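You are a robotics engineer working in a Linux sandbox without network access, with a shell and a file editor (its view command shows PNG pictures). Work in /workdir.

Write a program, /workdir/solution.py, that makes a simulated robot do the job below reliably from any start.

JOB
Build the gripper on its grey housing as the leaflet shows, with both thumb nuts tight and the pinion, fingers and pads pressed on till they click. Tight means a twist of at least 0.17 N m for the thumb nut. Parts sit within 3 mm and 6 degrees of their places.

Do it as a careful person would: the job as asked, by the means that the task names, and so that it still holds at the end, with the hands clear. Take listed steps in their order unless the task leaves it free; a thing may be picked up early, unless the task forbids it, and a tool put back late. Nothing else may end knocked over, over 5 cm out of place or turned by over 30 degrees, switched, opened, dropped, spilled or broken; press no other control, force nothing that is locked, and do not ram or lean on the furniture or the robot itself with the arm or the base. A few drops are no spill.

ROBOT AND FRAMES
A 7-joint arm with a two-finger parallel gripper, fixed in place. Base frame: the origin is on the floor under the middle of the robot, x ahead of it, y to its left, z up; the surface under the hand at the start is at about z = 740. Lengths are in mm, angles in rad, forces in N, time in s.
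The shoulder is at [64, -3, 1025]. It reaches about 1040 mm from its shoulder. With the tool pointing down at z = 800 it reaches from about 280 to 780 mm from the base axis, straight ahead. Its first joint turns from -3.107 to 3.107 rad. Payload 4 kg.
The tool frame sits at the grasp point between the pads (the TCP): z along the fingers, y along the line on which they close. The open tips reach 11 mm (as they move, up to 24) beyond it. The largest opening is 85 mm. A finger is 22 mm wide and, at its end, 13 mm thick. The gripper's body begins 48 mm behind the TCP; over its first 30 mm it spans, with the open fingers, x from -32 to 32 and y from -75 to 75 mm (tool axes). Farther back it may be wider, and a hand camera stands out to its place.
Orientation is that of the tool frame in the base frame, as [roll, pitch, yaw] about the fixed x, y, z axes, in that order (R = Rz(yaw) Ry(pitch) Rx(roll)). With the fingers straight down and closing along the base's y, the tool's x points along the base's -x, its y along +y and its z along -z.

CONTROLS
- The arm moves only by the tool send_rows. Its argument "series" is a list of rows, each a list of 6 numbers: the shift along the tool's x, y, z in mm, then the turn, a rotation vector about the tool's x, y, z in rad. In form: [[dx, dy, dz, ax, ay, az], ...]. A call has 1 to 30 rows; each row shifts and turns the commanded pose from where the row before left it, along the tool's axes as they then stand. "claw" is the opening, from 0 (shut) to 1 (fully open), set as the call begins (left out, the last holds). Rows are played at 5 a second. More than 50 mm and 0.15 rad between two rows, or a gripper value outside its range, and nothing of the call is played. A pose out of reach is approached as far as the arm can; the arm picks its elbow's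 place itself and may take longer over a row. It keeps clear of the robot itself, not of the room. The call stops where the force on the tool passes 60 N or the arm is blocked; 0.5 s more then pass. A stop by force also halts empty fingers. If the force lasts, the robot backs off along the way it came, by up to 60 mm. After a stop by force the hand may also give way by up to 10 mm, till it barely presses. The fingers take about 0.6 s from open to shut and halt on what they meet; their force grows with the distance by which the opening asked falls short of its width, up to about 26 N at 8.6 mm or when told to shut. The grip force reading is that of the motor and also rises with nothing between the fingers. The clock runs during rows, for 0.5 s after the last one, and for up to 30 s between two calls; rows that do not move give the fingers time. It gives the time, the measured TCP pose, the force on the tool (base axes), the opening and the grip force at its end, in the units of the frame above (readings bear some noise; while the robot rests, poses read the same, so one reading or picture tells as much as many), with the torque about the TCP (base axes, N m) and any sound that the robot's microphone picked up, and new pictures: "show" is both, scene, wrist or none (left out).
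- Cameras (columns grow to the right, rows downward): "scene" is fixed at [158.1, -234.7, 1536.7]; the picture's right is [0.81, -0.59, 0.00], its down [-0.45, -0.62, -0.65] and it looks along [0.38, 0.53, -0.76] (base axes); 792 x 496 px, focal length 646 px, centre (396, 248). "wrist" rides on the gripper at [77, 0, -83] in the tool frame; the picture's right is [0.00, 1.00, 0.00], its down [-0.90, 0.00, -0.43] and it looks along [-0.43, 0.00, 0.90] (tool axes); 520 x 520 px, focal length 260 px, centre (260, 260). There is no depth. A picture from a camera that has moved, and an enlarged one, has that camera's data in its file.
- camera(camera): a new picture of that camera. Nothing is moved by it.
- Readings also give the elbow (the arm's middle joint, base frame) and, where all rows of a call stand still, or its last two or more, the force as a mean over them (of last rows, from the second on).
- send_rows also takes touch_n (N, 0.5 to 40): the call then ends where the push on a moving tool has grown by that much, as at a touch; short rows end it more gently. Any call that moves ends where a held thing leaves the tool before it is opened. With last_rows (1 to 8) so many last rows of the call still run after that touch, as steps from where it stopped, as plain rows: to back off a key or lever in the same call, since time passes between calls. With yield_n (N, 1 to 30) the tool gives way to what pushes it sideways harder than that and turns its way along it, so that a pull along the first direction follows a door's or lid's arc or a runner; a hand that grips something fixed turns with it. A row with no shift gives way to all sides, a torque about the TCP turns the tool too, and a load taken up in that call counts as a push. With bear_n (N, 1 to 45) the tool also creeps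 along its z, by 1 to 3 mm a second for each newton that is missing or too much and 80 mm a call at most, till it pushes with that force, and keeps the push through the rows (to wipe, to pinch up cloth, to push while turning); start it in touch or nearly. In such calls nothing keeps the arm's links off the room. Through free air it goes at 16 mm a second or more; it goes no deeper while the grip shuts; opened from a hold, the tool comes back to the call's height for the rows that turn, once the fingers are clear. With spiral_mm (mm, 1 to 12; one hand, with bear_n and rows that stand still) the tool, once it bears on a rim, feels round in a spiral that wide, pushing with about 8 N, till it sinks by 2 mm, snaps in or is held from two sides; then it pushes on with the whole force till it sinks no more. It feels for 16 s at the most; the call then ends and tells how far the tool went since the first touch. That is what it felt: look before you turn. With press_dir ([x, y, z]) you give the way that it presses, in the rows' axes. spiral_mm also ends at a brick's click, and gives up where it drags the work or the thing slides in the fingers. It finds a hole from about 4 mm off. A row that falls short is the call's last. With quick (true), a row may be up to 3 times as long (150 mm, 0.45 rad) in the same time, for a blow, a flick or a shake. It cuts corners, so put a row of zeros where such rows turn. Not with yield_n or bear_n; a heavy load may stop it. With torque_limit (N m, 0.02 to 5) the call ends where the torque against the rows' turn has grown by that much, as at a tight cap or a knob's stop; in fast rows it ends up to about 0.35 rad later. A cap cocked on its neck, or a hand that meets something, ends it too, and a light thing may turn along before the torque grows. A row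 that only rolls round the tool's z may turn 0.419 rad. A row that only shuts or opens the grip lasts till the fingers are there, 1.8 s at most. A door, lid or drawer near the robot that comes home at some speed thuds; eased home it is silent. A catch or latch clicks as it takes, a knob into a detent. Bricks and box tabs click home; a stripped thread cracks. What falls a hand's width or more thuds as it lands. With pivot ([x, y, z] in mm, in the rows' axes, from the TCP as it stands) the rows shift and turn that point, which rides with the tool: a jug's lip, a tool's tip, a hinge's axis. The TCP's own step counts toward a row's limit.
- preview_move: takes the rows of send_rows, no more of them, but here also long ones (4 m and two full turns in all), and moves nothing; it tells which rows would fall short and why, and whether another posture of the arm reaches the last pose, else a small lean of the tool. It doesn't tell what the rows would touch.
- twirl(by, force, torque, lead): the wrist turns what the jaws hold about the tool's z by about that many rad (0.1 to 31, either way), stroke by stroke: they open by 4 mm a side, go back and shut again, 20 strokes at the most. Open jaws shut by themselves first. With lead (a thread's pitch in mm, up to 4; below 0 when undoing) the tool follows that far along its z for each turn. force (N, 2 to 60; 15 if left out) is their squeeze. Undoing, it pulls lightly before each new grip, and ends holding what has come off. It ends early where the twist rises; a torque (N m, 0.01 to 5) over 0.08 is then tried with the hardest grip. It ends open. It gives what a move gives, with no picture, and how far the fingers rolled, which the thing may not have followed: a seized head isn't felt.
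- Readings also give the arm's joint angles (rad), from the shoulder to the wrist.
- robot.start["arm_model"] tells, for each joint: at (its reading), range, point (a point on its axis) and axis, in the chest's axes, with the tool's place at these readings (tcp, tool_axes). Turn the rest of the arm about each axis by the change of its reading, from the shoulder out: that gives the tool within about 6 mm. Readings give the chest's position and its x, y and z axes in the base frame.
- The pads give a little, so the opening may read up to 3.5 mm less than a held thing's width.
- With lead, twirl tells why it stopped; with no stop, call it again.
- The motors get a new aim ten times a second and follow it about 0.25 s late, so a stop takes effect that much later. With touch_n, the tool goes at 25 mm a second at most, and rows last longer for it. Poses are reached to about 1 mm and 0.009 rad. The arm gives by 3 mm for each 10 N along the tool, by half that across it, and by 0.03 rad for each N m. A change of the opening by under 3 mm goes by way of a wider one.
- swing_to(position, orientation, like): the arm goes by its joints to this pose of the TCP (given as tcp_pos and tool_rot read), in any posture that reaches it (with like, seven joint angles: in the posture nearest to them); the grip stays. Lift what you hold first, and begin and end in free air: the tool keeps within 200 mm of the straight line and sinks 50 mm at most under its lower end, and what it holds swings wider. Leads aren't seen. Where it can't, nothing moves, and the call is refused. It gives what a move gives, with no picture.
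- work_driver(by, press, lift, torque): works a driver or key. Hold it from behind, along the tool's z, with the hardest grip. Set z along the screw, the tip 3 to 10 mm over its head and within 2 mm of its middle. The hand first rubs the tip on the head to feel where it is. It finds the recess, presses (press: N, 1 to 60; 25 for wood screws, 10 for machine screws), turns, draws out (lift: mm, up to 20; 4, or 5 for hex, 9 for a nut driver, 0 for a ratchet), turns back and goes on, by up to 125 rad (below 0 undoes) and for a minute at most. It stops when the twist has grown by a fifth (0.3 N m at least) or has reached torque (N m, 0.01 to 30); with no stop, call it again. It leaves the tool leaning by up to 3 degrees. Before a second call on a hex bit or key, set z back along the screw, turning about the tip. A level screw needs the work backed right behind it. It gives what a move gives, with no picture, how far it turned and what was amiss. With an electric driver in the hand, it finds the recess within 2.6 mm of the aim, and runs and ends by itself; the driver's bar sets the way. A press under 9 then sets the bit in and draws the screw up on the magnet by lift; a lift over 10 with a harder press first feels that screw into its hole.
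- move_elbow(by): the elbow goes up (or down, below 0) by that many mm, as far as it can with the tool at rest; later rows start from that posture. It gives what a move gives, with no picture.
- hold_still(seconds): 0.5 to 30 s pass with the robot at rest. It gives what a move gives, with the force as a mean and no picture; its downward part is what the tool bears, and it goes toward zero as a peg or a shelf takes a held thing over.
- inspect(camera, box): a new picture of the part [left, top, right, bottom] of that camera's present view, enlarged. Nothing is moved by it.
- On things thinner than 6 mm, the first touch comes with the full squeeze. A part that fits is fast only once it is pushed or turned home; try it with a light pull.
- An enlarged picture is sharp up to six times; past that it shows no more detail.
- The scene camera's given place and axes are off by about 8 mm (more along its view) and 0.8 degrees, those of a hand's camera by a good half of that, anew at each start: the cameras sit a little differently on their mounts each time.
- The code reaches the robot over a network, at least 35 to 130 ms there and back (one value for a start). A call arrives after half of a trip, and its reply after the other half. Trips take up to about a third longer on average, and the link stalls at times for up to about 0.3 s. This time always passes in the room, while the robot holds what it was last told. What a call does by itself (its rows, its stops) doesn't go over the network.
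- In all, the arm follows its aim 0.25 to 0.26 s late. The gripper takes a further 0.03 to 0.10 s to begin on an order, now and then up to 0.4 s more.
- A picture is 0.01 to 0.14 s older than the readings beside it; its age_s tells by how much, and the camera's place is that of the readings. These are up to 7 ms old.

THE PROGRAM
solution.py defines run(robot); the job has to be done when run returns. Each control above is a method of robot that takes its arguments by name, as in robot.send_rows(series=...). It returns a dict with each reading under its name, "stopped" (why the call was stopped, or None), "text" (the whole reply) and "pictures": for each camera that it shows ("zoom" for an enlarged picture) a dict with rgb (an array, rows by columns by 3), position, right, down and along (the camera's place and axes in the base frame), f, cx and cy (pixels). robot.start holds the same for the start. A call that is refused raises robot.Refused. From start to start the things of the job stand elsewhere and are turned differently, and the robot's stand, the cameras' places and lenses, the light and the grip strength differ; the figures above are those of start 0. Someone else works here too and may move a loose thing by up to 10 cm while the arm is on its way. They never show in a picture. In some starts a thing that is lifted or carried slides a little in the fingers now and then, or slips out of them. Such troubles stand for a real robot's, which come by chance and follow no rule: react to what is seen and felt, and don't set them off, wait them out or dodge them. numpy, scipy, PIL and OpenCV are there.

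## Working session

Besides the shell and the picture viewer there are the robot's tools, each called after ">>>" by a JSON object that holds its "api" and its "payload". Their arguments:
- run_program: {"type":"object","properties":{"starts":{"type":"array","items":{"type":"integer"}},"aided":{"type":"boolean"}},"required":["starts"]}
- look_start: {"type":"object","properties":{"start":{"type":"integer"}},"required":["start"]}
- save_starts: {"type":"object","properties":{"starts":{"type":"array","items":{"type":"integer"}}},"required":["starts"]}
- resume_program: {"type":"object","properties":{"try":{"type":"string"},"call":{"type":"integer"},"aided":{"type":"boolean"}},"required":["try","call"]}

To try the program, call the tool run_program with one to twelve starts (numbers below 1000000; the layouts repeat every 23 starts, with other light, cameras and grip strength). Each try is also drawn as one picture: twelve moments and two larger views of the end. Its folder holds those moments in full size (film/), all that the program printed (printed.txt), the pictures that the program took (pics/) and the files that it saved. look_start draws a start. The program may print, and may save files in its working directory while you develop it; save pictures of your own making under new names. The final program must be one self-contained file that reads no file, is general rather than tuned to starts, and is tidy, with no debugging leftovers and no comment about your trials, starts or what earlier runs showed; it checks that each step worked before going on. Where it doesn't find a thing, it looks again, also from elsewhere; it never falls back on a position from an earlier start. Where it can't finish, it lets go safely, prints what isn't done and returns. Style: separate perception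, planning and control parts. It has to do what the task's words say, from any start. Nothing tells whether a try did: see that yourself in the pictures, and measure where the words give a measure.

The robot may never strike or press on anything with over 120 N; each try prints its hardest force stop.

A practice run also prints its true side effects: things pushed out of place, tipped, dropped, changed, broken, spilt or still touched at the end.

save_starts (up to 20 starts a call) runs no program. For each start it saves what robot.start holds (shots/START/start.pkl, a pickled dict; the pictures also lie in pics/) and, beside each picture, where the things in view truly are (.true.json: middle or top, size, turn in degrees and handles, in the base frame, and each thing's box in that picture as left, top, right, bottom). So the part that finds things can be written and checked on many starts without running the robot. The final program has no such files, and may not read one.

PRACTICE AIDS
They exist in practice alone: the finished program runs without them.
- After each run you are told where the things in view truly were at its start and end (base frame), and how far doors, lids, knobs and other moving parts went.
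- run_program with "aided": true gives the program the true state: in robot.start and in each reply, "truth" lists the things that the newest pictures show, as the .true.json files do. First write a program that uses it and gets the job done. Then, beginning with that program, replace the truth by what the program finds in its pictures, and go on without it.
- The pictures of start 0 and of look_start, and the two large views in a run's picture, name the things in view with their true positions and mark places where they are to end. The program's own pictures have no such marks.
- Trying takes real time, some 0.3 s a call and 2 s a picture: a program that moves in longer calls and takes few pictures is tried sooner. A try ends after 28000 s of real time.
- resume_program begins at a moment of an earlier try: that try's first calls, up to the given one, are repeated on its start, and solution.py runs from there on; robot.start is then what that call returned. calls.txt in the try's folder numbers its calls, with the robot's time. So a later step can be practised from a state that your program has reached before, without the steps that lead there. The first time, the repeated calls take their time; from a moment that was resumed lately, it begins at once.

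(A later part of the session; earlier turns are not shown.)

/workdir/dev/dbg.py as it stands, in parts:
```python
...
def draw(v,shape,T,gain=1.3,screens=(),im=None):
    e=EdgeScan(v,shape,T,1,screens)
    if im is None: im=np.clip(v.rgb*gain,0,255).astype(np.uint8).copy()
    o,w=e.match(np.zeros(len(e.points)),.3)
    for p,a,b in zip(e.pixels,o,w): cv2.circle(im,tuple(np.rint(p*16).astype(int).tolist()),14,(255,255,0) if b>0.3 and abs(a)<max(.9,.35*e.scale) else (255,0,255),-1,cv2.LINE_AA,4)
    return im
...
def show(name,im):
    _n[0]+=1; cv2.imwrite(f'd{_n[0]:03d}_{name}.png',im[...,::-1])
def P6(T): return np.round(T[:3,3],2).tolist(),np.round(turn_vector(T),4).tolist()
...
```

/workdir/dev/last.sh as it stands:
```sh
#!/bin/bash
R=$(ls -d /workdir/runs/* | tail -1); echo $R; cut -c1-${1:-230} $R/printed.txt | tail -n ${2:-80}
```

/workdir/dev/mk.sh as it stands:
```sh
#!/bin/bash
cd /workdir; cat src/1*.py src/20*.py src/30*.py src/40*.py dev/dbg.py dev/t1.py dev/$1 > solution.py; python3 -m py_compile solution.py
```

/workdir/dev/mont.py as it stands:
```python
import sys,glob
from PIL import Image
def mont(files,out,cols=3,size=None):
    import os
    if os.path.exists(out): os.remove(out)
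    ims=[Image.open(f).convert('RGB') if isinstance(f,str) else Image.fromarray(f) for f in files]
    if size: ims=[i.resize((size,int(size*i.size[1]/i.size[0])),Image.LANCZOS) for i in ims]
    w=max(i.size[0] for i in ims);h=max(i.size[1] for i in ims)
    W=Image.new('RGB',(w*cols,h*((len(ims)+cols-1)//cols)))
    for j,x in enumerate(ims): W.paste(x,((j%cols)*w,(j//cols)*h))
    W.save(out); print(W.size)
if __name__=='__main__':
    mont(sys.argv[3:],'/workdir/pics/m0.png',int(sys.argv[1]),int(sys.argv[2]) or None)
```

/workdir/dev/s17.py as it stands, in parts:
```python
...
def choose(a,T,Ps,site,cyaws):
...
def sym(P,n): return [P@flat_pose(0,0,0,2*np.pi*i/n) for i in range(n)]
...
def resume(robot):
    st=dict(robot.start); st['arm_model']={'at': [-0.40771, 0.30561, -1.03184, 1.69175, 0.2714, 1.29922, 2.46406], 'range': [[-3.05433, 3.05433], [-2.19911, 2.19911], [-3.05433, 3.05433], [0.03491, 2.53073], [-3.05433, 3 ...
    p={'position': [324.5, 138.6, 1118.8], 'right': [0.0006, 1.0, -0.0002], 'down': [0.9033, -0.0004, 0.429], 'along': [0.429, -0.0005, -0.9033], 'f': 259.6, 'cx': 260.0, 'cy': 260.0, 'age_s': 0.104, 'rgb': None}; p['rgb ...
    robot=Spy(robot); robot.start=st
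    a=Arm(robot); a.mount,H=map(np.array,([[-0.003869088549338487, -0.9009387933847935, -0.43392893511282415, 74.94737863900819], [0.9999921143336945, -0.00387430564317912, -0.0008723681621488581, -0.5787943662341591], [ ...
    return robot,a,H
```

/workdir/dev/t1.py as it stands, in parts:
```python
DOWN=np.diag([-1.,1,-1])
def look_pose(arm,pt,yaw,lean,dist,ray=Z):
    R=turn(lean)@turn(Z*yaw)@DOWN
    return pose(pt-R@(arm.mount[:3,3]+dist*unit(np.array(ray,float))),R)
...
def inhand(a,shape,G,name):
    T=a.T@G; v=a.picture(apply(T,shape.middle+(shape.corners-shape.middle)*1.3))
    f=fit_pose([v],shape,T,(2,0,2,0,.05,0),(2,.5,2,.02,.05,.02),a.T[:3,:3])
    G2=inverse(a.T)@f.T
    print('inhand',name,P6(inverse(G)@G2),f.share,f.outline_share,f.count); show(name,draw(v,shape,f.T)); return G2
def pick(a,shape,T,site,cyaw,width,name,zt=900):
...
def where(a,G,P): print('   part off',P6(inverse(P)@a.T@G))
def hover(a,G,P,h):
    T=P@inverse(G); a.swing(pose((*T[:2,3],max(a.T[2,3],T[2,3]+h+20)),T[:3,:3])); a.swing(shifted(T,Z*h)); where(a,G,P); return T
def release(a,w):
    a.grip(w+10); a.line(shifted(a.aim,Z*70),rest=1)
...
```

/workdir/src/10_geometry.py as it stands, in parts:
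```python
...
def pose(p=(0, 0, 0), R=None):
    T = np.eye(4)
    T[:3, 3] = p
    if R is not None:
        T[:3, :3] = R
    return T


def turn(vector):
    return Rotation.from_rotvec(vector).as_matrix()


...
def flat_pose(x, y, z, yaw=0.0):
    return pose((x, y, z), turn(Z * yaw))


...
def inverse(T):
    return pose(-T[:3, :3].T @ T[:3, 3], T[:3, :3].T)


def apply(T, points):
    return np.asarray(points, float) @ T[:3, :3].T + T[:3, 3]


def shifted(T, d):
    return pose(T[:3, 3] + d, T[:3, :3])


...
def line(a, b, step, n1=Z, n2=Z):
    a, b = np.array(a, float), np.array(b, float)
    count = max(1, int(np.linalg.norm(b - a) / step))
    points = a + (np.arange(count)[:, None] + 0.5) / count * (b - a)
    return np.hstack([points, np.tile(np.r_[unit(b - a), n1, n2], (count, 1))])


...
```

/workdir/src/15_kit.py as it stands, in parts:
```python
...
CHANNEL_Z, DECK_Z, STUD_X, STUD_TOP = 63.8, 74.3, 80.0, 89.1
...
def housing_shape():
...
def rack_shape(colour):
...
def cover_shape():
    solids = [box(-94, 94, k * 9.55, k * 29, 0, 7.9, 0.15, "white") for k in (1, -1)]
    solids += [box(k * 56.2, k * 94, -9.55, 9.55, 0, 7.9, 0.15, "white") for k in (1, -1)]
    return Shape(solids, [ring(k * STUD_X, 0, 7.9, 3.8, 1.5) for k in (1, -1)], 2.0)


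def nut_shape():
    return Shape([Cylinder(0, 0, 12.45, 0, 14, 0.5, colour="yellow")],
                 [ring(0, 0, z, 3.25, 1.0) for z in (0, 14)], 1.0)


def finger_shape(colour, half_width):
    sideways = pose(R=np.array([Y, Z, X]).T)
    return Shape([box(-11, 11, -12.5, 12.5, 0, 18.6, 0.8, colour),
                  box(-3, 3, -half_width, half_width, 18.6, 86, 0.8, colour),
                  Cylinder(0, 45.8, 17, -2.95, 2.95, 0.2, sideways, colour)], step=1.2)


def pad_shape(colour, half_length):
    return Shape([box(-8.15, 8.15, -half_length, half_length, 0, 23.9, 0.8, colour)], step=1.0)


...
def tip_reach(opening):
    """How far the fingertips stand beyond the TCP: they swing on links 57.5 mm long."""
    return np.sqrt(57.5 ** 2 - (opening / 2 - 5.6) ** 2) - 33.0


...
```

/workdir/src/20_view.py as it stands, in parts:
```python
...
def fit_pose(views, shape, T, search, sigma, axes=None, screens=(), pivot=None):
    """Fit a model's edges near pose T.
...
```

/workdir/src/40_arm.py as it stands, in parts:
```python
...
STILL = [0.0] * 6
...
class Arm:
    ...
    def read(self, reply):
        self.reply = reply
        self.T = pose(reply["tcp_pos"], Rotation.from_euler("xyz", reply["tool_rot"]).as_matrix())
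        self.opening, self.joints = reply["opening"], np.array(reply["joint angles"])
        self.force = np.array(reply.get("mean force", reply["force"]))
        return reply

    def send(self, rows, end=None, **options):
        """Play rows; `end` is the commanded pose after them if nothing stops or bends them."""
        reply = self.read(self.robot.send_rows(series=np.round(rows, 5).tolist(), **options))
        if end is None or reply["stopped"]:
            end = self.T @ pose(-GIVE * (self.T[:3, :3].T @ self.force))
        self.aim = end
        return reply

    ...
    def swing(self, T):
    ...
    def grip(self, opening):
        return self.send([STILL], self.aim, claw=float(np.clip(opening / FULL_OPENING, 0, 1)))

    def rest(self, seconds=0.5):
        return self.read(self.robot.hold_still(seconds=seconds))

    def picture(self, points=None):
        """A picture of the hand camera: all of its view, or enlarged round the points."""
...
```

```bash
cd /workdir; dev/last.sh 150 400 | grep -v swing | awk '/part off/{printf " %s\n",substr($0,12,26);next}{printf "\n%s",$0}' | grep -v '^$'
```

```text
/workdir/runs/013_start17
  #3 send_ {'claw': 0.0} t=588.8 p=[571.9, 250.2, 849.0] F=[-0.1, -0.27, -0.27] o=23.8
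  #4 send_  t=590.2 p=[571.9, 250.2, 849.0] F=[-0.06, -0.31, 0.0] o=23.8
[-0.17, 0.08, 0.17] [-3.142, 0.002, -0.024] 33.9
  #5 send_  t=591.5 p=[571.9, 250.2, 849.0] F=[0.06, -0.14, 0.78] o=23.8
[-0.13, 0.13, 0.16] [3.142, 0.002, -0.054] 33.6
  #6 send_  t=593.0 p=[571.9, 250.2, 849.0] F=[2.35, 0.93, 0.13] o=23.8
[-0.15, 0.0, 0.31] [-3.141, -0.001, -0.084] 34.0
  #7 send_ {'claw': 0.4117647058823529} t=593.9 p=[570.9, 249.8, 850.1] F=[0.68, 0.31, -0.6] o=35.0
  #8 send_  t=595.1 p=[570.1, 249.5, 920.9] F=[-0.3, -0.4, -0.2] o=35.0
  #9 send_  t=596.1 p=[572.6, 250.9, 979.4] F=[0.2, -0.7, -0.2] o=35.0
  #11 send_ {'claw': 0.23529411764705882} t=601.2 p=[675.7, 53.0, 1009.6] F=[-0.08, 0.17, -0.17] o=19.9
blue ([675.88, 52.94, 740.0], [-0.0, -0.0, -0.8766]) 0.9434782608695652
  #14 send_ {'touch_n': 8} t=605.5 p=[675.8, 53.2, 824.6] F=[-0.05, 0.21, -0.06] o=19.9
err ([0.11, -0.25, -0.16], [0.0004, -0.0, -0.0038])
  #15 send_ {'claw': 0.0} t=606.5 p=[675.9, 53.2, 824.7] F=[-0.14, 0.0, 0.22] o=6.3
  #16 send_  t=608.5 p=[674.9, 53.3, 1009.0] F=[-0.57, -0.05, 0.41] o=6.3
inhand blue ([-0.27, -0.21, -0.31], [0.0048, 0.0043, 0.0031]) 0.8295454545454546 0.7989130434782609 264  ([-0.3, -0.36, 18.3], [-0
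  #20 send_  t=614.5 p=[571.4, 132.3, 924.4] F=[-0.07, -0.17, -0.12] o=6.3  ([-0.3, -0.46, 17.3], [-0
  #21 send_  t=615.7 p=[571.8, 131.2, 922.4] F=[0.21, -0.04, -0.1] o=6.3  ([0.8, -0.06, 15.3], [-0.
  #22 send_  t=616.9 p=[571.5, 131.9, 919.8] F=[-0.09, 0.59, 1.27] o=6.3  ([0.1, -0.36, 12.7], [-0.
  #23 send_  t=618.1 p=[571.7, 131.7, 918.1] F=[0.16, 0.19, -0.38] o=6.3  ([0.3, -0.16, 11.0], [-0.
  #24 send_  t=619.3 p=[571.7, 132.1, 915.9] F=[0.39, 0.32, -0.07] o=6.3  ([-0.1, -0.16, 8.8], [-0.
  #25 send_  t=620.5 p=[571.7, 132.1, 914.8] F=[0.22, 0.2, -0.31] o=6.3  ([-0.1, 0.01, 7.7], [0.00
  #26 send_  t=621.7 p=[571.6, 132.1, 912.7] F=[0.21, -0.02, -0.55] o=6.3  ([-0.1, -0.26, 5.6], [-0.
  #27 send_  t=622.9 p=[571.7, 132.1, 910.9] F=[0.17, 0.1, -0.25] o=6.3  ([-0.1, 0.01, 3.8], [0.00
  #28 send_  t=624.1 p=[572.0, 132.3, 910.0] F=[0.14, -0.16, 2.21] o=6.3  ([-0.3, 0.31, 2.9], [0.00
  #29 send_  t=625.3 p=[572.0, 132.3, 908.9] F=[-0.39, 0.28, 4.39] o=6.3 heard: snap  ([-0.3, 0.31, 1.8], [0.00
inhand bluein ([0.01, -0.16, -0.01], [0.0055, -0.0035, -0.001]) 0.7777777777777778 0.7300613496932515 243
  #31 send_  t=626.6 p=[571.9, 132.4, 909.0] F=[-0.02, -0.1, 0.74] o=6.3  ([-0.4, 0.04, 1.9], [-0.0
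  #32 send_ {'claw': 0.18823529411764706} t=627.6 p=[571.9, 132.4, 908.9] F=[-0.02, -0.04, -0.1] o=16.1
  #33 send_  t=628.8 p=[570.7, 132.6, 978.8] F=[1.0, 0.4, 0.3] o=16.1
placed blue ([-0.6, -0.16, 1.58], [0.0003, -0.0009, 0.004]) 0.9674418604651163
  #35 send_  t=629.7 p=[571.7, 132.9, 1009.1] F=[0.4, 0.6, 0.0] o=16.1
  #37 send_ {'claw': 0.23529411764705882} t=633.8 p=[494.7, 191.8, 1010.1] F=[-0.14, 0.05, 0.03] o=19.9
red ([494.37, 192.66, 740.0], [-0.0, 0.0, 0.8669]) 0.908675799086758
  #40 send_ {'touch_n': 8} t=638.1 p=[493.4, 192.5, 824.0] F=[-0.19, -0.11, 0.08] o=19.9
err ([-0.63, 0.75, 0.44], [-0.0016, 0.002, 0.0001])
  #41 send_ {'claw': 0.0} t=639.3 p=[493.4, 192.5, 824.1] F=[0.01, 0.2, 0.13] o=6.0
  #42 send_  t=641.3 p=[493.9, 193.6, 1010.0] F=[-0.15, -0.24, 0.79] o=6.0
inhand red ([0.38, -0.25, 0.17], [-0.0117, -0.0041, 0.0018]) 0.8564814814814815 0.8466666666666667 216  ([-0.34, -0.22, 18.8], [0
  #46 send_  t=647.0 p=[571.4, 208.1, 924.2] F=[0.05, -0.27, 0.18] o=6.0  ([-0.34, -0.22, 17.7], [0
  #47 send_  t=648.2 p=[571.2, 208.3, 922.2] F=[-0.24, 0.41, -0.24] o=6.0  ([-0.14, -0.02, 15.7], [0
  #48 send_  t=649.4 p=[572.1, 208.7, 921.6] F=[-0.65, -0.1, 3.33] o=6.0  ([0.26, -1.09, 15.1], [-0
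  #49 send_  t=650.6 p=[572.4, 208.9, 921.5] F=[-0.75, -0.14, 6.15] o=6.0  ([0.37, -1.39, 15.0], [-0
  #50 send_  t=651.8 p=[572.4, 209.1, 921.4] F=[-1.17, -0.37, 9.12] o=6.0  ([0.66, -1.48, 14.91], [-
  #51 send_  t=652.9 p=[572.7, 209.6, 921.4] F=[-1.15, -0.5, 11.48] o=6.0  ([1.16, -1.94, 14.91], [-
  #52 send_  t=654.1 p=[573.0, 209.6, 921.3] F=[-2.08, 0.12, 14.41] o=6.0  ([1.33, -2.08, 14.8], [-0
  #53 send_  t=655.3 p=[572.8, 209.6, 921.3] F=[-2.24, -0.04, 17.35] o=6.0  ([1.33, -2.21, 14.81], [-
  #54 send_  t=656.5 p=[573.8, 209.7, 921.1] F=[-2.76, -0.2, 20.49] o=6.0  ([1.43, -3.21, 14.61], [-
  #55 send_  t=657.7 p=[574.4, 210.0, 920.8] F=[-2.55, -0.24, 23.56] o=6.0  ([1.73, -4.06, 14.31], [-
  #56 send_  t=658.9 p=[574.5, 210.2, 920.7] F=[-2.4, -0.13, 24.82] o=6.0  ([1.92, -4.33, 14.22], [-
  #57 send_  t=660.1 p=[574.8, 210.5, 920.8] F=[-2.03, 0.02, 27.45] o=6.0  ([2.22, -4.97, 14.32], [-
inhand redin ([-0.64, 2.09, -0.06], [0.0325, 0.007, 0.0074]) 0.9120879120879121 0.9739130434782609 182
  #59 send_  t=661.4 p=[575.9, 210.8, 921.3] F=[-0.11, 0.44, 1.28] o=6.0  ([2.52, -6.07, 14.82], [-
  #60 send_ {'claw': 0.18823529411764706} t=662.4 p=[575.9, 210.8, 921.3] F=[-0.09, -0.28, -0.2] o=16.1
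  #61 send_  t=663.6 p=[576.2, 210.6, 990.0] F=[0.5, 0.5, -0.2] o=16.1
placed red ([0.44, 1.73, 0.96], [0.0074, 0.0045, 0.0139]) 0.22596153846153846
  #63 send_  t=664.5 p=[575.0, 210.1, 1020.3] F=[0.2, 0.0, -0.3] o=16.1
  #65 send_ {'claw': 0.35647058823529415} t=670.9 p=[577.1, 7.0, 1010.3] F=[-0.19, 0.06, 0.14] o=30.0
yellow ([576.46, 6.44, 740.0], [0.0, 0.0, 2.7748]) 0.9871794871794872
  #68 send_ {'touch_n': 8} t=675.5 p=[576.1, 6.7, 770.4] F=[0.01, -0.03, -0.07] o=30.0
err ([0.12, -0.43, 0.04], [0.0016, -0.0, -0.002])
  #69 send_ {'claw': 0.0} t=676.5 p=[576.1, 6.7, 770.3] F=[0.07, 0.13, 0.41] o=16.1
  #70 send_  t=678.7 p=[574.6, 7.8, 1009.5] F=[-0.39, -0.13, 0.69] o=16.1
inhand yellow ([0.16, 0.73, -0.27], [0.0163, 0.0099, -0.0092]) 0.9692307692307692 0.9824561403508771 130  ([0.47, 0.16, 23.8], [0.0
  #74 send_  t=685.6 p=[571.9, 132.5, 940.7] F=[-0.28, 0.37, -0.03] o=0.0  ([0.47, 0.06, 21.8], [0.0
  #75 send_  t=686.8 p=[571.9, 132.3, 938.7] F=[-0.28, -0.34, -0.19] o=0.0  ([0.27, 0.06, 19.8], [0.0
  #76 send_  t=688.0 p=[571.8, 132.4, 936.9] F=[0.05, 0.13, -0.22] o=0.0  ([0.37, 0.16, 18.0], [0.0
  #77 send_  t=689.2 p=[571.7, 132.2, 935.0] F=[0.33, -0.14, 0.17] o=0.0  ([0.17, 0.26, 16.1], [0.0
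  #78 send_  t=690.4 p=[572.3, 131.6, 934.3] F=[-0.56, 0.56, 1.81] o=0.0  ([-0.43, -0.34, 15.4], [0
  #79 send_  t=691.6 p=[572.4, 131.9, 934.1] F=[-1.0, 0.28, 5.17] o=0.0  ([-0.13, -0.47, 15.2], [0
  #80 send_  t=692.8 p=[572.2, 131.9, 934.0] F=[-1.05, 0.18, 8.35] o=0.0  ([-0.07, -0.39, 15.1], [-
  #81 send_  t=694.0 p=[572.4, 132.1, 933.9] F=[-1.95, -0.29, 11.17] o=0.0  ([0.13, -0.59, 15.0], [-0
  #82 send_  t=695.2 p=[572.4, 132.1, 933.8] F=[-1.56, -0.08, 13.28] o=0.0  ([0.13, -0.62, 14.9], [-0
  #83 send_  t=696.4 p=[572.4, 132.1, 933.8] F=[-2.51, -0.18, 15.94] o=0.0  ([0.13, -0.62, 14.9], [-0
  #84 send_  t=697.5 p=[572.5, 132.1, 933.6] F=[-3.94, -1.03, 20.56] o=0.0  ([0.13, -0.78, 14.7], [-0
  #85 send_  t=698.7 p=[572.5, 132.1, 933.6] F=[-4.66, -0.86, 24.28] o=0.0  ([0.19, -0.78, 14.7], [-0
  #86 send_  t=699.9 p=[572.6, 132.1, 933.6] F=[-5.01, -1.14, 25.53] o=0.0  ([0.19, -0.88, 14.7], [-0
inhand yellowin ([-0.05, 2.14, 0.64], [0.0333, -0.0008, -0.0013]) 0.20930232558139536 0.17142857142857143 86
  #88 send_  t=701.2 p=[572.3, 132.5, 934.1] F=[-0.93, -0.78, 3.76] o=0.0  ([0.53, -0.58, 15.2], [-0
  #89 send_ {'claw': 0.3094117647058824} t=702.2 p=[572.0, 133.4, 932.8] F=[-0.3, -0.31, 1.46] o=25.7
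  #90 send_  t=703.4 p=[572.8, 132.1, 1004.9] F=[0.2, -0.6, -0.7] o=25.7
placed yellow ([0.35, 1.98, 2.47], [-0.0089, 0.0034, 0.0106]) 0.3291139240506329
  #93 send_ {'claw': 0.35647058823529415} t=706.4 p=[414.9, 261.0, 1010.3] F=[-0.01, -0.02, -0.23] o=29.9
black ([414.65, 261.07, 740.0], [-0.0, -0.0, 2.0452]) 0.9256756756756757
  #96 send_ {'touch_n': 8} t=711.2 p=[414.3, 260.8, 769.8] F=[0.01, -0.26, -0.07] o=29.9
err ([-0.44, 0.07, 0.64], [-0.0016, 0.0, -0.0006])
  #97 send_ {'claw': 0.0} t=712.2 p=[414.3, 260.8, 769.8] F=[0.12, -0.33, -0.03] o=16.0
  #98 send_  t=714.4 p=[413.7, 260.7, 1011.1] F=[-0.53, -0.08, 0.84] o=16.0
inhand black ([0.22, 0.02, -0.07], [-0.0201, 0.0033, -0.0046]) 0.8870967741935484 0.8703703703703703 124  ([-0.29, 0.01, 23.9], [-0
  #102 send_  t=719.0 p=[571.2, 207.9, 940.4] F=[0.03, -0.34, -0.19] o=16.0  ([-0.19, 0.11, 22.1], [-0
  #103 send_  t=720.2 p=[571.3, 207.8, 938.2] F=[-0.32, -0.05, -0.09] o=16.0  ([-0.29, 0.01, 19.9], [-0
  #104 send_  t=721.4 p=[571.3, 207.9, 936.1] F=[0.17, 0.26, -0.38] o=16.0  ([-0.19, 0.01, 17.8], [-0
  #105 send_  t=722.5 p=[571.1, 207.9, 934.1] F=[0.03, -0.09, 0.0] o=16.0  ([-0.19, 0.21, 15.8], [-0
  #106 send_  t=723.7 p=[571.3, 208.0, 932.0] F=[0.02, 0.01, 0.01] o=16.0  ([-0.09, 0.01, 13.7], [-0
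  #107 send_  t=724.9 p=[571.2, 208.2, 930.1] F=[0.05, 0.2, -0.36] o=16.0  ([0.11, 0.11, 11.8], [-0.
  #108 send_  t=726.1 p=[571.2, 208.0, 928.2] F=[0.26, -0.04, -0.28] o=16.0  ([-0.09, 0.11, 9.9], [-0.
  #109 send_  t=727.3 p=[571.1, 207.9, 926.1] F=[0.11, -0.07, 0.06] o=16.0  ([-0.19, 0.21, 7.8], [-0.
  #110 send_  t=728.5 p=[571.2, 208.1, 923.9] F=[-0.23, 0.03, -0.12] o=16.0  ([0.01, 0.11, 5.6], [-0.0
  #111 send_  t=729.7 p=[571.2, 208.1, 921.8] F=[0.12, -0.11, -0.23] o=16.0  ([0.01, 0.11, 3.5], [-0.0
  #112 send_  t=730.9 p=[571.6, 208.2, 919.7] F=[-0.22, 0.3, -0.15] o=16.0  ([0.11, -0.29, 1.4], [-0.
  #113 send_  t=732.1 p=[571.8, 207.3, 918.5] F=[-0.18, 0.07, -0.39] o=16.0  ([-0.79, -0.49, 0.2], [-0
  #114 send_  t=733.3 p=[571.6, 207.2, 916.5] F=[-0.17, -0.09, 0.24] o=16.0  ([-0.89, -0.29, -1.8], [-
  #115 send_  t=734.5 p=[571.6, 207.4, 914.7] F=[0.08, -0.35, 0.11] o=16.0  ([-0.69, -0.29, -3.6], [-
  #116 send_  t=735.7 p=[571.3, 208.2, 912.6] F=[0.2, -0.21, -0.09] o=16.0  ([0.11, 0.01, -5.7], [-0.
  #117 send_  t=736.9 p=[571.3, 208.4, 910.7] F=[-0.03, -0.07, 0.05] o=16.0  ([0.31, 0.01, -7.6], [-0.
inhand blackin ([0.19, 0.03, -0.06], [-0.0187, 0.0023, -0.0033]) 0.8306451612903226 0.8240740740740741 124
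  #119 send_  t=738.2 p=[571.3, 208.4, 910.8] F=[-0.16, -0.04, -0.53] o=16.0  ([0.31, 0.01, -7.5], [-0.
  #120 send_ {'claw': 0.3094117647058824} t=739.2 p=[571.3, 208.4, 910.8] F=[0.0, -0.06, 0.34] o=25.9
  #121 send_  t=740.4 p=[570.4, 209.1, 981.5] F=[-0.2, 0.5, 0.1] o=25.9
placed black ([0.5, 1.96, 1.7], [0.0012, -0.0015, 0.0235]) 0.09333333333333334
```

```bash
cd /workdir; grep -A4 -n "#70 " runs/013*/printed.txt | cut -c1-260; grep "#7[23] " runs/013*/printed.txt; cat dev/s17.py > dev/e6.py; cat >> dev/e6.py <<'EOF'
def nuts(r): return [(t['centre'],t['yaw']) for t in r['truth'] if t['name']=='thumb nut']
def run(robot):
    robot,a,H=resume(robot)
    print(nuts(robot.camera(camera='scene')))
    for i in range(4):
        r=a.rest(30); print(nuts(r))
    g=H@flat_pose(-80,0,82.2,np.pi+1.57+1)@pose((0,0,2.5+tip_reach(25)),DOWN)
    a.swing(shifted(g,Z*30)); a.swing(g); a.grip(0); r=a.rest(1); print(r['ft_torque'],nuts(r))
    for i in range(40):
        r=a.send([[0,0,0,0,0,.025],STILL,STILL,STILL]); print(r['ft_torque'],r['tool_rot'],r['finger_force'],nuts(r)[0][1],nuts(r)[-1][1])
        if 'heard' in r['text']: break
    release(a,25); print(nuts(robot.camera(camera='scene')))
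    for i in range(3):
        r=a.rest(30); print(nuts(r))
EOF
dev/mk.sh e6.py
```

```text
102:  #70 send_  t=678.7 p=[574.6, 7.8, 1009.5] F=[-0.39, -0.13, 0.69] o=16.1
103-inhand yellow ([0.16, 0.73, -0.27], [0.0163, 0.0099, -0.0092]) 0.9692307692307692 0.9824561403508771 130
104-  #72 swing  t=682.4 p=[576.5, 94.0, 1009.7] F=[0.4, 0.7, -0.4] o=0.0 stopped: the held thing left the tool; the commanded pose is now the measured one
105-  #73 swing  t=684.4 p=[571.8, 132.5, 942.7] F=[-0.4, -0.4, -0.7] o=0.0
106-   part off ([0.47, 0.16, 23.8], [0.003, -0.002, 0.0018])
  #72 swing  t=682.4 p=[576.5, 94.0, 1009.7] F=[0.4, 0.7, -0.4] o=0.0 stopped: the held thing left the tool; the commanded pose is now the measured one
  #73 swing  t=684.4 p=[571.8, 132.5, 942.7] F=[-0.4, -0.4, -0.7] o=0.0
```

>>> {"api": "resume_program", "payload": {"try": "012_start17", "call": 146, "aided": true}}

```text
start 17: the program ran to its end; ended at 865 s after 55 calls; force stops 0; side effects: none; picture: runs/014_start17/film.png
truly, at the start (base frame, mm): servo middle [403.0, 338.0, 764.0], turned -83.0 degrees; slotted cover middle [681.0, 214.0, 744.0], turned 98.0 degrees; toothed rack middle [544.0, 413.0, 757.0], turned 98.0 degrees; toothed rack middle [440.0, 27.0, 757.0], turned 14.0 degrees; pinion middle [542.0, 315.0, 749.0], turned 157.0 degrees; gripper finger middle [495.0, 192.0, 783.0], turned 50.0 degrees; rubber pad middle [415.0, 261.0, 752.0], turned 117.0 degrees; thumb nut middle [713.0, -111.0, 747.0], turned -13.0 degrees; gripper finger middle [676.0, 53.0, 783.0], turned -50.0 degrees; sensor pad middle [577.0, 7.0, 752.0], turned 159.0 degrees; thumb nut middle [534.0, -57.0, 747.0], turned -168.0 degrees
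truly, at the end (base frame, mm): servo middle [572.0, 180.0, 790.0], turned -90.0 degrees; slotted cover middle [573.0, 171.0, 819.0], turned 90.0 degrees; toothed rack middle [562.0, 168.0, 821.0], turned -90.0 degrees; toothed rack middle [583.0, 171.0, 821.0], turned 90.0 degrees; pinion middle [572.0, 170.0, 816.0], turned 123.0 degrees; gripper finger middle [495.0, 192.0, 783.0], turned 50.0 degrees; rubber pad middle [415.0, 261.0, 752.0], turned 117.0 degrees; thumb nut middle [572.0, 250.0, 830.0], turned -43.0 degrees; gripper finger middle [676.0, 53.0, 783.0], turned -50.0 degrees; sensor pad middle [577.0, 7.0, 752.0], turned 159.0 degrees; thumb nut middle [572.0, 90.0, 830.0], turned 172.0 degrees; leaflet middle [897.0, 81.0, 873.0], turned -91.0 degrees; scrap tray middle [657.0, 650.0, 754.0], turned -90.0 degrees
.2, -0.32] o=24.8
[-0.02, -0.02, 0.18] [-3.14, -0.002, 0.331] 34.3 -42.0 172.0
  #37 send_  t=753.0 p=[572.0, 249.8, 849.2] F=[0.05, -0.42, -0.14] o=24.8
[-0.09, 0.02, 0.19] [-3.14, -0.002, 0.304] 33.6 -42.0 172.0
  #38 send_  t=754.4 p=[572.1, 249.8, 849.2] F=[0.01, -0.13, -0.27] o=24.8
[-0.13, 0.0, 0.23] [-3.138, -0.002, 0.283] 34.0 -42.0 172.0
  #39 send_  t=755.8 p=[572.1, 249.8, 849.3] F=[0.15, -0.42, 0.03] o=24.8
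[-0.11, 0.05, 0.11] [-3.138, 0.0, 0.253] 33.7 -42.0 172.0
  #40 send_  t=757.2 p=[572.3, 249.9, 849.3] F=[-2.1, -0.69, 0.01] o=24.8
[0.11, 0.08, 0.06] [-3.138, 0.002, 0.231] 34.4 -42.0 172.0
  #41 send_  t=758.6 p=[572.5, 249.9, 849.3] F=[-0.08, 0.11, -0.33] o=24.8
[-0.08, -0.04, 0.25] [-3.138, 0.002, 0.207] 33.8 -43.0 172.0
  #42 send_  t=760.8 p=[572.5, 249.9, 849.3] F=[-0.07, -0.42, 0.01] o=24.8
[-0.16, -0.05, 0.14] [-3.136, 0.002, 0.179] 33.8 -43.0 172.0
  #43 send_  t=762.3 p=[572.8, 250.0, 849.6] F=[0.41, -2.1, 2.04] o=24.8
[0.04, 0.03, -0.02] [-3.141, 0.0, 0.152] 34.4 -43.0 172.0
  #44 send_  t=763.7 p=[572.8, 250.0, 849.5] F=[0.69, -1.38, 0.76] o=24.8
[0.17, -0.03, 0.01] [3.141, 0.0, 0.126] 33.8 -43.0 172.0
  #45 send_  t=765.1 p=[572.8, 249.9, 849.5] F=[0.15, -0.31, 0.27] o=24.8
[0.16, -0.01, 0.02] [-3.14, 0.0, 0.1] 34.1 -43.0 172.0
  #46 send_  t=766.5 p=[572.8, 249.9, 849.5] F=[0.01, 0.02, -0.2] o=24.8
[0.02, -0.02, 0.07] [-3.14, 0.0, 0.073] 33.8 -43.0 172.0
  #47 send_  t=767.9 p=[572.8, 249.9, 849.5] F=[0.04, -0.07, -0.08] o=24.8
[0.1, 0.05, -0.03] [-3.14, 0.0, 0.052] 33.8 -43.0 172.0
  #48 send_  t=769.3 p=[572.9, 249.8, 849.5] F=[0.17, -0.32, -0.1] o=24.5
[0.0, -0.03, 0.04] [-3.138, 0.0, 0.025] 33.8 -43.0 172.0
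  #49 send_  t=770.7 p=[572.9, 249.8, 849.5] F=[-0.11, -0.51, -0.01] o=24.5
[-0.05, 0.05, -0.12] [-3.138, 0.002, 0.002] 33.8 -43.0 172.0
  #50 send_ {'claw': 0.4117647058823529} t=771.7 p=[572.9, 249.8, 849.5] F=[-0.22, 0.16, 0.15] o=35.8
  #51 send_  t=772.9 p=[571.8, 249.4, 918.0] F=[-0.2, 0.2, -0.1] o=35.0
[([572.0, 250.0, 830.0], -43.0), ([572.0, 90.0, 830.0], 172.0)]
  #53 hold_ {'seconds': 30} t=803.5 p=[571.8, 249.3, 917.9] F=[0.01, -0.01, -0.02] o=35.0
[([572.0, 250.0, 830.0], -43.0), ([572.0, 90.0, 830.0], 172.0)]
  #54 hold_ {'seconds': 30} t=834.1 p=[571.8, 249.3, 917.9] F=[0.0, 0.04, 0.04] o=35.0
[([572.0, 250.0, 830.0], -43.0), ([572.0, 90.0, 830.0], 172.0)]
  #55 hold_ {'seconds': 30} t=864.7 p=[571.8, 249.3, 917.9] F=[0.01, 0.0, 0.01] o=35.0
[([572.0, 250.0, 830.0], -43.0), ([572.0, 90.0, 830.0], 172.0)]
```

```bash
cd /workdir; dev/last.sh 150 400 | grep -v -e swing -e hold_ | awk '/#/{printf "%s %s %s|",$3,$NF,$(NF-1);next}{print}'
```

```text
/workdir/runs/014_start17
[([572.0, 250.0, 830.0], -32.0), ([572.0, 90.0, 830.0], 172.0)]
[([572.0, 250.0, 830.0], -32.0), ([572.0, 90.0, 830.0], 172.0)]
[([572.0, 250.0, 830.0], -32.0), ([572.0, 90.0, 830.0], 172.0)]
[([572.0, 250.0, 830.0], -32.0), ([572.0, 90.0, 830.0], 172.0)]
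[([572.0, 250.0, 830.0], -32.0), ([572.0, 90.0, 830.0], 172.0)]
{'claw': o=24.6 0.11]|[0.05, -0.01, -0.1] [([572.0, 250.0, 830.0], -32.0), ([572.0, 90.0, 830.0], 172.0)]
t=714.7 o=24.6 0.21]|[0.0, 0.02, 0.15] [-3.14, 0.003, 0.974] 33.8 -33.0 172.0
t=716.1 o=24.6 0.03]|[0.05, 0.14, 0.07] [-3.14, 0.004, 0.949] 34.2 -33.0 172.0
t=717.5 o=24.6 -0.06]|[-0.07, -0.15, 0.12] [-3.14, 0.0, 0.925] 33.6 -33.0 172.0
t=718.9 o=24.6 0.39]|[-0.07, -0.02, 0.09] [-3.142, 0.002, 0.899] 33.6 -33.0 172.0
t=720.3 o=24.6 -0.03]|[0.01, -0.08, 0.04] [3.14, 0.0, 0.878] 33.7 -33.0 172.0
t=721.7 o=24.6 0.08]|[0.0, -0.03, 0.1] [3.138, -0.004, 0.85] 33.8 -33.0 172.0
t=723.0 o=24.3 0.09]|[-0.04, -0.06, 0.04] [3.14, 0.002, 0.821] 34.2 -33.0 172.0
t=724.5 o=24.3 0.45]|[0.09, 0.0, -0.11] [-3.142, 0.002, 0.797] 33.9 -33.0 172.0
t=725.8 o=24.3 0.18]|[0.06, 0.14, -0.04] [3.142, 0.002, 0.773] 33.5 -33.0 172.0
t=727.2 o=24.1 0.28]|[0.04, -0.07, -0.13] [-3.14, 0.002, 0.749] 33.7 -33.0 172.0
t=728.6 o=24.1 0.23]|[0.09, 0.13, -0.05] [-3.14, 0.002, 0.726] 33.9 -33.0 172.0
t=730.0 o=24.1 0.33]|[0.1, 0.06, 0.03] [-3.14, 0.002, 0.703] 33.7 -33.0 172.0
t=731.4 o=23.6 -0.05]|[-0.05, -0.05, 0.18] [-3.138, 0.002, 0.678] 33.7 -33.0 172.0
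t=732.8 o=24.2 0.06]|[0.03, 0.08, 0.08] [-3.138, 0.002, 0.653] 34.1 -33.0 172.0
t=734.2 o=24.2 0.11]|[0.13, 0.1, 0.13] [-3.138, 0.0, 0.632] 33.4 -34.0 172.0
t=735.6 o=24.2 0.13]|[0.02, 0.09, 0.12] [-3.14, 0.002, 0.606] 33.8 -35.0 172.0
t=737.7 o=24.2 -0.51]|[0.12, 0.04, 0.08] [-3.14, 0.002, 0.579] 33.7 -36.0 172.0
t=739.1 o=24.2 -1.31]|[-0.06, -0.07, 0.25] [-3.14, -0.002, 0.558] 33.6 -37.0 172.0
t=740.5 o=24.2 -1.92]|[0.01, 0.08, 0.25] [-3.142, -0.002, 0.532] 33.6 -38.0 172.0
t=741.9 o=24.2 -2.86]|[0.08, -0.09, 0.3] [3.139, -0.002, 0.51] 33.6 -39.0 172.0
t=743.3 o=24.6 -0.09]|[0.17, -0.01, 0.22] [3.14, -0.004, 0.48] 33.9 -40.0 172.0
t=744.7 o=24.6 -0.05]|[-0.02, 0.02, 0.22] [3.14, -0.005, 0.459] 33.8 -40.0 172.0
t=746.1 o=24.6 0.15]|[0.1, -0.11, 0.2] [3.141, -0.002, 0.431] 34.2 -41.0 172.0
t=747.5 o=24.6 0.03]|[-0.07, 0.02, 0.27] [-3.142, -0.002, 0.408] 33.9 -41.0 172.0
t=748.9 o=24.8 -0.21]|[0.13, -0.02, 0.16] [3.141, -0.002, 0.384] 33.8 -41.0 172.0
t=750.3 o=24.8 0.03]|[0.07, -0.02, 0.28] [-3.14, -0.002, 0.354] 33.6 -42.0 172.0
t=751.6 o=24.8 -0.32]|[-0.02, -0.02, 0.18] [-3.14, -0.002, 0.331] 34.3 -42.0 172.0
t=753.0 o=24.8 -0.14]|[-0.09, 0.02, 0.19] [-3.14, -0.002, 0.304] 33.6 -42.0 172.0
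t=754.4 o=24.8 -0.27]|[-0.13, 0.0, 0.23] [-3.138, -0.002, 0.283] 34.0 -42.0 172.0
t=755.8 o=24.8 0.03]|[-0.11, 0.05, 0.11] [-3.138, 0.0, 0.253] 33.7 -42.0 172.0
t=757.2 o=24.8 0.01]|[0.11, 0.08, 0.06] [-3.138, 0.002, 0.231] 34.4 -42.0 172.0
t=758.6 o=24.8 -0.33]|[-0.08, -0.04, 0.25] [-3.138, 0.002, 0.207] 33.8 -43.0 172.0
t=760.8 o=24.8 0.01]|[-0.16, -0.05, 0.14] [-3.136, 0.002, 0.179] 33.8 -43.0 172.0
t=762.3 o=24.8 2.04]|[0.04, 0.03, -0.02] [-3.141, 0.0, 0.152] 34.4 -43.0 172.0
t=763.7 o=24.8 0.76]|[0.17, -0.03, 0.01] [3.141, 0.0, 0.126] 33.8 -43.0 172.0
t=765.1 o=24.8 0.27]|[0.16, -0.01, 0.02] [-3.14, 0.0, 0.1] 34.1 -43.0 172.0
t=766.5 o=24.8 -0.2]|[0.02, -0.02, 0.07] [-3.14, 0.0, 0.073] 33.8 -43.0 172.0
t=767.9 o=24.8 -0.08]|[0.1, 0.05, -0.03] [-3.14, 0.0, 0.052] 33.8 -43.0 172.0
t=769.3 o=24.5 -0.1]|[0.0, -0.03, 0.04] [-3.138, 0.0, 0.025] 33.8 -43.0 172.0
t=770.7 o=24.5 -0.01]|[-0.05, 0.05, -0.12] [-3.138, 0.002, 0.002] 33.8 -43.0 172.0
{'claw': o=35.8 0.15]|t=772.9 o=35.0 -0.1]|[([572.0, 250.0, 830.0], -43.0), ([572.0, 90.0, 830.0], 172.0)]
[([572.0, 250.0, 830.0], -43.0), ([572.0, 90.0, 830.0], 172.0)]
[([572.0, 250.0, 830.0], -43.0), ([572.0, 90.0, 830.0], 172.0)]
[([572.0, 250.0, 830.0], -43.0), ([572.0, 90.0, 830.0], 172.0)]
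```

```bash
cd /workdir; cat dev/s17.py > dev/e7.py; cat >> dev/e7.py <<'EOF'
def nuts(r): return [t['yaw'] for t in r['truth'] if t['name']=='thumb nut']
def run(robot):
    robot,a,H=resume(robot)
    print(nuts(robot.camera(camera='scene')))
    for k,plan in ((-1,((.2,15),(.25,15),(.3,15),(.3,15),(.35,15),(.4,15),(.5,15),(.7,15),(1,15))),(1,((.25,60),(.3,60),(.3,60),(.35,60),(.4,60),(.5,60),(1,60)))):
        g=H@flat_pose(80*k,0,82.2,np.pi+1.57+1.5)@pose((0,0,2+tip_reach(25)),DOWN)
        a.swing(shifted(g,Z*60))
        for tq,f in plan:
            a.grip(36); a.swing(shifted(g,Z*3)); a.swing(g)
            r=a.read(robot.twirl(by=2.5,force=f,torque=tq,lead=1.0)); a.aim=a.T; print('   NUT',nuts(r))
        v=a.picture(apply(H@pose((80*k,0,82.2)),nut_shape().corners*1.5)); show('nut',v.rgb)
        release(a,25)
EOF
dev/mk.sh e7.py
```

```text
(no output)
```

>>> {"api": "resume_program", "payload": {"try": "012_start17", "call": 146, "aided": true}}

```text
start 17: the program ran to its end; ended at 900 s after 73 calls; force stops 0; side effects: none; picture: runs/015_start17/film.png
truly, at the start (base frame, mm): servo middle [403.0, 338.0, 764.0], turned -83.0 degrees; slotted cover middle [681.0, 214.0, 744.0], turned 98.0 degrees; toothed rack middle [544.0, 413.0, 757.0], turned 98.0 degrees; toothed rack middle [440.0, 27.0, 757.0], turned 14.0 degrees; pinion middle [542.0, 315.0, 749.0], turned 157.0 degrees; gripper finger middle [495.0, 192.0, 783.0], turned 50.0 degrees; rubber pad middle [415.0, 261.0, 752.0], turned 117.0 degrees; thumb nut middle [713.0, -111.0, 747.0], turned -13.0 degrees; gripper finger middle [676.0, 53.0, 783.0], turned -50.0 degrees; sensor pad middle [577.0, 7.0, 752.0], turned 159.0 degrees; thumb nut middle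 [534.0, -57.0, 747.0], turned -168.0 degrees
truly, at the end (base frame, mm): slotted cover middle [573.0, 171.0, 819.0], turned 90.0 degrees; toothed rack middle [562.0, 168.0, 821.0], turned -90.0 degrees; toothed rack middle [583.0, 171.0, 821.0], turned 90.0 degrees; pinion middle [572.0, 170.0, 816.0], turned 123.0 degrees; gripper finger middle [495.0, 192.0, 783.0], turned 50.0 degrees; rubber pad middle [415.0, 261.0, 752.0], turned 117.0 degrees; thumb nut middle [572.0, 250.0, 830.0], turned -45.0 degrees; gripper finger middle [676.0, 53.0, 783.0], turned -50.0 degrees; sensor pad middle [577.0, 7.0, 752.0], turned 159.0 degrees; thumb nut middle [572.0, 90.0, 830.0], turned 156.0 degrees; leaflet middle [897.0, 81.0, 873.0], turned -91.0 degrees
.8, 847.7] F=[0.08, 0.15, -0.18] o=37.2 fingers rolled: 0.541 strokes: 2 stopped: the twist at the wrist rose to the torque asked for
   NUT [-45.0, 162.0]
  #51 send_ {'claw': 0.4235294117647059} t=778.7 p=[571.7, 89.8, 847.7] F=[-0.22, -0.16, -0.22] o=36.2
  #52 swing  t=779.8 p=[571.6, 90.2, 851.3] F=[-0.8, -0.4, -0.2] o=36.2
  #53 swing  t=780.6 p=[571.9, 90.1, 848.9] F=[-0.9, -0.3, -0.1] o=36.2
  #54 twirl {'by': 2.5, 'force': 60, 'torque': 0.3, 'lead': 1.0} t=808.9 p=[570.8, 90.3, 848.2] F=[-0.11, -0.01, -0.04] o=36.8 fingers rolled: 2.496 strokes: 4
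   NUT [-45.0, 160.0]
  #55 send_ {'claw': 0.4235294117647059} t=809.7 p=[570.7, 90.2, 848.1] F=[-0.12, 0.02, 0.1] o=36.8
  #56 swing  t=814.7 p=[571.9, 90.4, 851.2] F=[0.4, 0.7, -0.1] o=36.8
  #57 swing  t=815.6 p=[571.8, 90.5, 849.0] F=[0.3, 0.8, 0.5] o=36.8
  #58 twirl {'by': 2.5, 'force': 60, 'torque': 0.35, 'lead': 1.0} t=835.1 p=[571.7, 89.9, 848.8] F=[-0.14, -0.24, 0.08] o=37.2 fingers rolled: 1.902 strokes: 3 stopped: the twist at the wrist rose to the torque asked for
   NUT [-45.0, 159.0]
  #59 send_ {'claw': 0.4235294117647059} t=835.9 p=[571.6, 89.9, 848.8] F=[0.17, 0.18, -0.09] o=37.2
  #60 swing  t=839.9 p=[572.0, 90.1, 851.1] F=[0.0, 1.1, -0.2] o=37.2
  #61 swing  t=840.7 p=[571.9, 90.1, 848.9] F=[-0.5, 0.3, -0.1] o=37.2
  #62 twirl {'by': 2.5, 'force': 60, 'torque': 0.4, 'lead': 1.0} t=861.4 p=[572.4, 89.2, 848.5] F=[-0.31, 0.48, 0.1] o=36.4 fingers rolled: 2.496 strokes: 4
   NUT [-45.0, 158.0]
  #63 send_ {'claw': 0.4235294117647059} t=862.2 p=[572.4, 89.2, 848.6] F=[0.24, -0.01, 0.13] o=36.4
  #64 swing  t=869.7 p=[571.6, 89.9, 851.6] F=[0.2, 0.1, -0.3] o=36.4
  #65 swing  t=870.5 p=[572.0, 90.0, 848.4] F=[-0.6, 0.0, 0.2] o=36.4
  #66 twirl {'by': 2.5, 'force': 60, 'torque': 0.5, 'lead': 1.0} t=880.1 p=[571.9, 90.3, 848.1] F=[-0.25, 0.1, -0.52] o=36.7 fingers rolled: 2.496 strokes: 2
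   NUT [-45.0, 157.0]
  #67 send_ {'claw': 0.4235294117647059} t=880.9 p=[571.9, 90.3, 848.0] F=[-0.14, -0.03, -0.01] o=36.7
  #68 swing  t=888.1 p=[571.8, 89.8, 852.2] F=[0.4, -0.4, 0.6] o=36.7
  #69 swing  t=888.9 p=[571.8, 89.7, 848.6] F=[0.0, 0.3, -0.6] o=36.7
  #70 twirl {'by': 2.5, 'force': 60, 'torque': 1, 'lead': 1.0} t=897.9 p=[572.2, 89.5, 848.1] F=[-0.05, -0.02, 0.04] o=36.1 fingers rolled: 2.496 strokes: 2
   NUT [-45.0, 156.0]
  #72 send_ {'claw': 0.4117647058823529} t=899.3 p=[572.1, 89.5, 848.2] F=[0.22, 0.29, 0.0] o=35.3
  #73 send_  t=900.5 p=[571.7, 90.4, 918.4] F=[-0.5, 0.0, 0.3] o=35.3
```

```bash
cd /workdir; dev/last.sh 300 400 | grep -v -e swing -e send_; python3 dev/mont.py 2 520 runs/015*/d00*
```

```text
/workdir/runs/015_start17
[-32.0, 172.0]
  #6 twirl {'by': 2.5, 'force': 15, 'torque': 0.2, 'lead': 1.0} t=603.9 p=[571.7, 249.5, 848.4] F=[-0.13, -0.11, 0.04] o=38.1 fingers rolled: 0.035 strokes: 2 stopped: the twist at the wrist rose to the torque asked for
   NUT [-33.0, 172.0]
  #10 twirl {'by': 2.5, 'force': 15, 'torque': 0.25, 'lead': 1.0} t=618.8 p=[572.0, 250.2, 848.5] F=[0.13, 0.22, 0.05] o=37.1 fingers rolled: 0.192 strokes: 2 stopped: the twist at the wrist rose to the torque asked for
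   NUT [-35.0, 172.0]
  #14 twirl {'by': 2.5, 'force': 15, 'torque': 0.3, 'lead': 1.0} t=633.4 p=[572.3, 250.6, 847.3] F=[0.29, -0.17, -0.06] o=37.6 fingers rolled: 0.192 strokes: 2 stopped: the twist at the wrist rose to the torque asked for
   NUT [-39.0, 172.0]
  #18 twirl {'by': 2.5, 'force': 15, 'torque': 0.3, 'lead': 1.0} t=649.1 p=[572.0, 250.0, 848.6] F=[0.13, -0.08, 0.04] o=38.0 fingers rolled: 0.192 strokes: 2 stopped: the twist at the wrist rose to the torque asked for
   NUT [-40.0, 172.0]
  #22 twirl {'by': 2.5, 'force': 15, 'torque': 0.35, 'lead': 1.0} t=665.0 p=[572.1, 250.1, 848.6] F=[0.01, -0.01, 0.27] o=38.0 fingers rolled: 0.367 strokes: 2 stopped: the twist at the wrist rose to the torque asked for
   NUT [-41.0, 172.0]
  #26 twirl {'by': 2.5, 'force': 15, 'torque': 0.4, 'lead': 1.0} t=681.4 p=[572.1, 250.1, 846.6] F=[-0.03, -0.01, 0.08] o=37.8 fingers rolled: 0.367 strokes: 2 stopped: the twist at the wrist rose to the torque asked for
   NUT [-43.0, 172.0]
  #30 twirl {'by': 2.5, 'force': 15, 'torque': 0.5, 'lead': 1.0} t=694.9 p=[571.7, 250.0, 848.2] F=[0.3, 0.04, 0.11] o=37.5 fingers rolled: 2.496 strokes: 2
   NUT [-44.0, 172.0]
  #34 twirl {'by': 2.5, 'force': 15, 'torque': 0.7, 'lead': 1.0} t=713.2 p=[571.5, 250.6, 848.3] F=[0.12, 0.23, -0.07] o=37.7 fingers rolled: 2.496 strokes: 2
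   NUT [-45.0, 172.0]
  #38 twirl {'by': 2.5, 'force': 15, 'torque': 1, 'lead': 1.0} t=731.6 p=[572.5, 249.5, 848.9] F=[-0.06, -0.21, -0.24] o=37.5 fingers rolled: 2.496 strokes: 2
   NUT [-45.0, 172.0]
  #46 twirl {'by': 2.5, 'force': 60, 'torque': 0.25, 'lead': 1.0} t=758.9 p=[572.2, 90.1, 846.8] F=[-0.07, -0.32, 0.12] o=37.7 fingers rolled: 0.367 strokes: 2 stopped: the twist at the wrist rose to the torque asked for
   NUT [-45.0, 165.0]
  #50 twirl {'by': 2.5, 'force': 60, 'torque': 0.3, 'lead': 1.0} t=777.4 p=[571.8, 89.8, 847.7] F=[0.08, 0.15, -0.18] o=37.2 fingers rolled: 0.541 strokes: 2 stopped: the twist at the wrist rose to the torque asked for
   NUT [-45.0, 162.0]
  #54 twirl {'by': 2.5, 'force': 60, 'torque': 0.3, 'lead': 1.0} t=808.9 p=[570.8, 90.3, 848.2] F=[-0.11, -0.01, -0.04] o=36.8 fingers rolled: 2.496 strokes: 4
   NUT [-45.0, 160.0]
  #58 twirl {'by': 2.5, 'force': 60, 'torque': 0.35, 'lead': 1.0} t=835.1 p=[571.7, 89.9, 848.8] F=[-0.14, -0.24, 0.08] o=37.2 fingers rolled: 1.902 strokes: 3 stopped: the twist at the wrist rose to the torque asked for
   NUT [-45.0, 159.0]
  #62 twirl {'by': 2.5, 'force': 60, 'torque': 0.4, 'lead': 1.0} t=861.4 p=[572.4, 89.2, 848.5] F=[-0.31, 0.48, 0.1] o=36.4 fingers rolled: 2.496 strokes: 4
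   NUT [-45.0, 158.0]
  #66 twirl {'by': 2.5, 'force': 60, 'torque': 0.5, 'lead': 1.0} t=880.1 p=[571.9, 90.3, 848.1] F=[-0.25, 0.1, -0.52] o=36.7 fingers rolled: 2.496 strokes: 2
   NUT [-45.0, 157.0]
  #70 twirl {'by': 2.5, 'force': 60, 'torque': 1, 'lead': 1.0} t=897.9 p=[572.2, 89.5, 848.1] F=[-0.05, -0.02, 0.04] o=36.1 fingers rolled: 2.496 strokes: 2
   NUT [-45.0, 156.0]
(1040, 520)
```

```bash
cd /workdir; cat dev/s17.py > dev/e8.py; cat >> dev/e8.py <<'EOF'
def meas(a,s,P,name,scr,search=(4,2,0,0,0,0)):
    vs=[]
    for yaw in (2.3,4.6):
        c=apply(P,(0,0,s.high[2]-8)); a.swing(look_pose(a,c,yaw,0*Z,215,(-.1,0,1))); vs.append(a.picture(c+np.array([[25,25,25],[-25,-25,-25],[25,-25,0],[-25,25,0]])))
    f=fit_pose(vs,s,P,search,(3,3,1,.01,.01,.03),P[:3,:3],screens=scr)
    print('meas',name,P6(inverse(P)@f.T),f.share,f.count); show(name,np.hstack([draw(v,s,f.T,1,screens=scr) for v in vs])); return f.T
def run(robot):
    robot,a,H=resume(robot)
    scr=[(housing_shape().solids,H),(cover_shape().solids,H@pose((0,0,DECK_Z)))]
    a.line(shifted(a.aim,Z*10))
    out=[]
    for yaw,o in ((2.0,85),(3.57,20),(5.14,50)):
        a.swing(pose((520,230,960),turn(Z*yaw)@DOWN)); a.grip(o)
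        p=robot.inspect(camera='scene',box=[270,40,510,280])['pictures']['zoom']; out.append((p,a.T,a.opening))
    pickle.dump(out,open('hand.pkl','wb'))
    B=meas(a,finger_shape('blue',11),H@pose((38,0,84)),'bluefinger',scr)
    R=meas(a,rack_shape('red'),H@pose((-38,0,CHANNEL_Z)),'redpost',scr)
    s=finger_shape('red',9); T=flat_pose(495,192,740,np.radians(50))
    c,P=choose(a,T,sym(R@pose((1.5,1,20.2)),2),(0,0,60),(np.pi/2,-np.pi/2))
    G=pick(a,s,T,(0,0,60),c,6,'red',960); T=hover(a,G,P,17)
    a.line(shifted(T,-Z*3),speed=12,touch_n=3,rest=2); where(a,G,P)
    a.send([STILL]*5,bear_n=10,spiral_mm=3); where(a,G,P)
    inhand(a,s,G,'redin')
    a.line(a.T,rest=2); where(a,G,P)
    a.line(shifted(a.aim,Z*3),rest=3); where(a,G,P)
    a.line(shifted(a.aim,-Z*3),rest=3); where(a,G,P)
    release(a,6); a.line(shifted(a.aim,Z*30))
    R=meas(a,s,R@pose((0,0,20.2)),'redfinger',scr)
    for col,hw,F,T,off in (('black',13.5,R,flat_pose(415,261,740,np.radians(117)),0),('yellow',15.6,B,flat_pose(577,7,740,np.radians(159)),1.5)):
        s=pad_shape(col,hw)
        c,P=choose(a,T,sym(F@pose((off,0,86-20)),2),(0,0,6),(np.pi/2,-np.pi/2))
        G=pick(a,s,T,(0,0,6),c,16.3,col,965); T=hover(a,G,P,23)
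        if a.opening<5: continue
        a.line(shifted(T,-Z*3),speed=12,touch_n=3,rest=2); where(a,G,P)
        if off: a.send([STILL]*5,bear_n=10,spiral_mm=3); where(a,G,P)
        else:
            for i in range(6):
                r=a.line(shifted(a.aim,-Z*1.5),speed=10,rest=2); where(a,G,P)
                if 'heard' in r['text'] or a.force[2]>25: break
        inhand(a,s,G,col+'in')
        a.line(a.T,rest=2); where(a,G,P)
        release(a,16.3); meas(a,s,P,col,scr,(3,3,6,0,0,0))
EOF
dev/mk.sh e8.py; sed -n '179,182p' runs/013*/calls.txt
```

```text
179 628.8 s send_rows
180 628.9 s inspect
181 629.7 s send_rows
182 633.0 s swing_to
```

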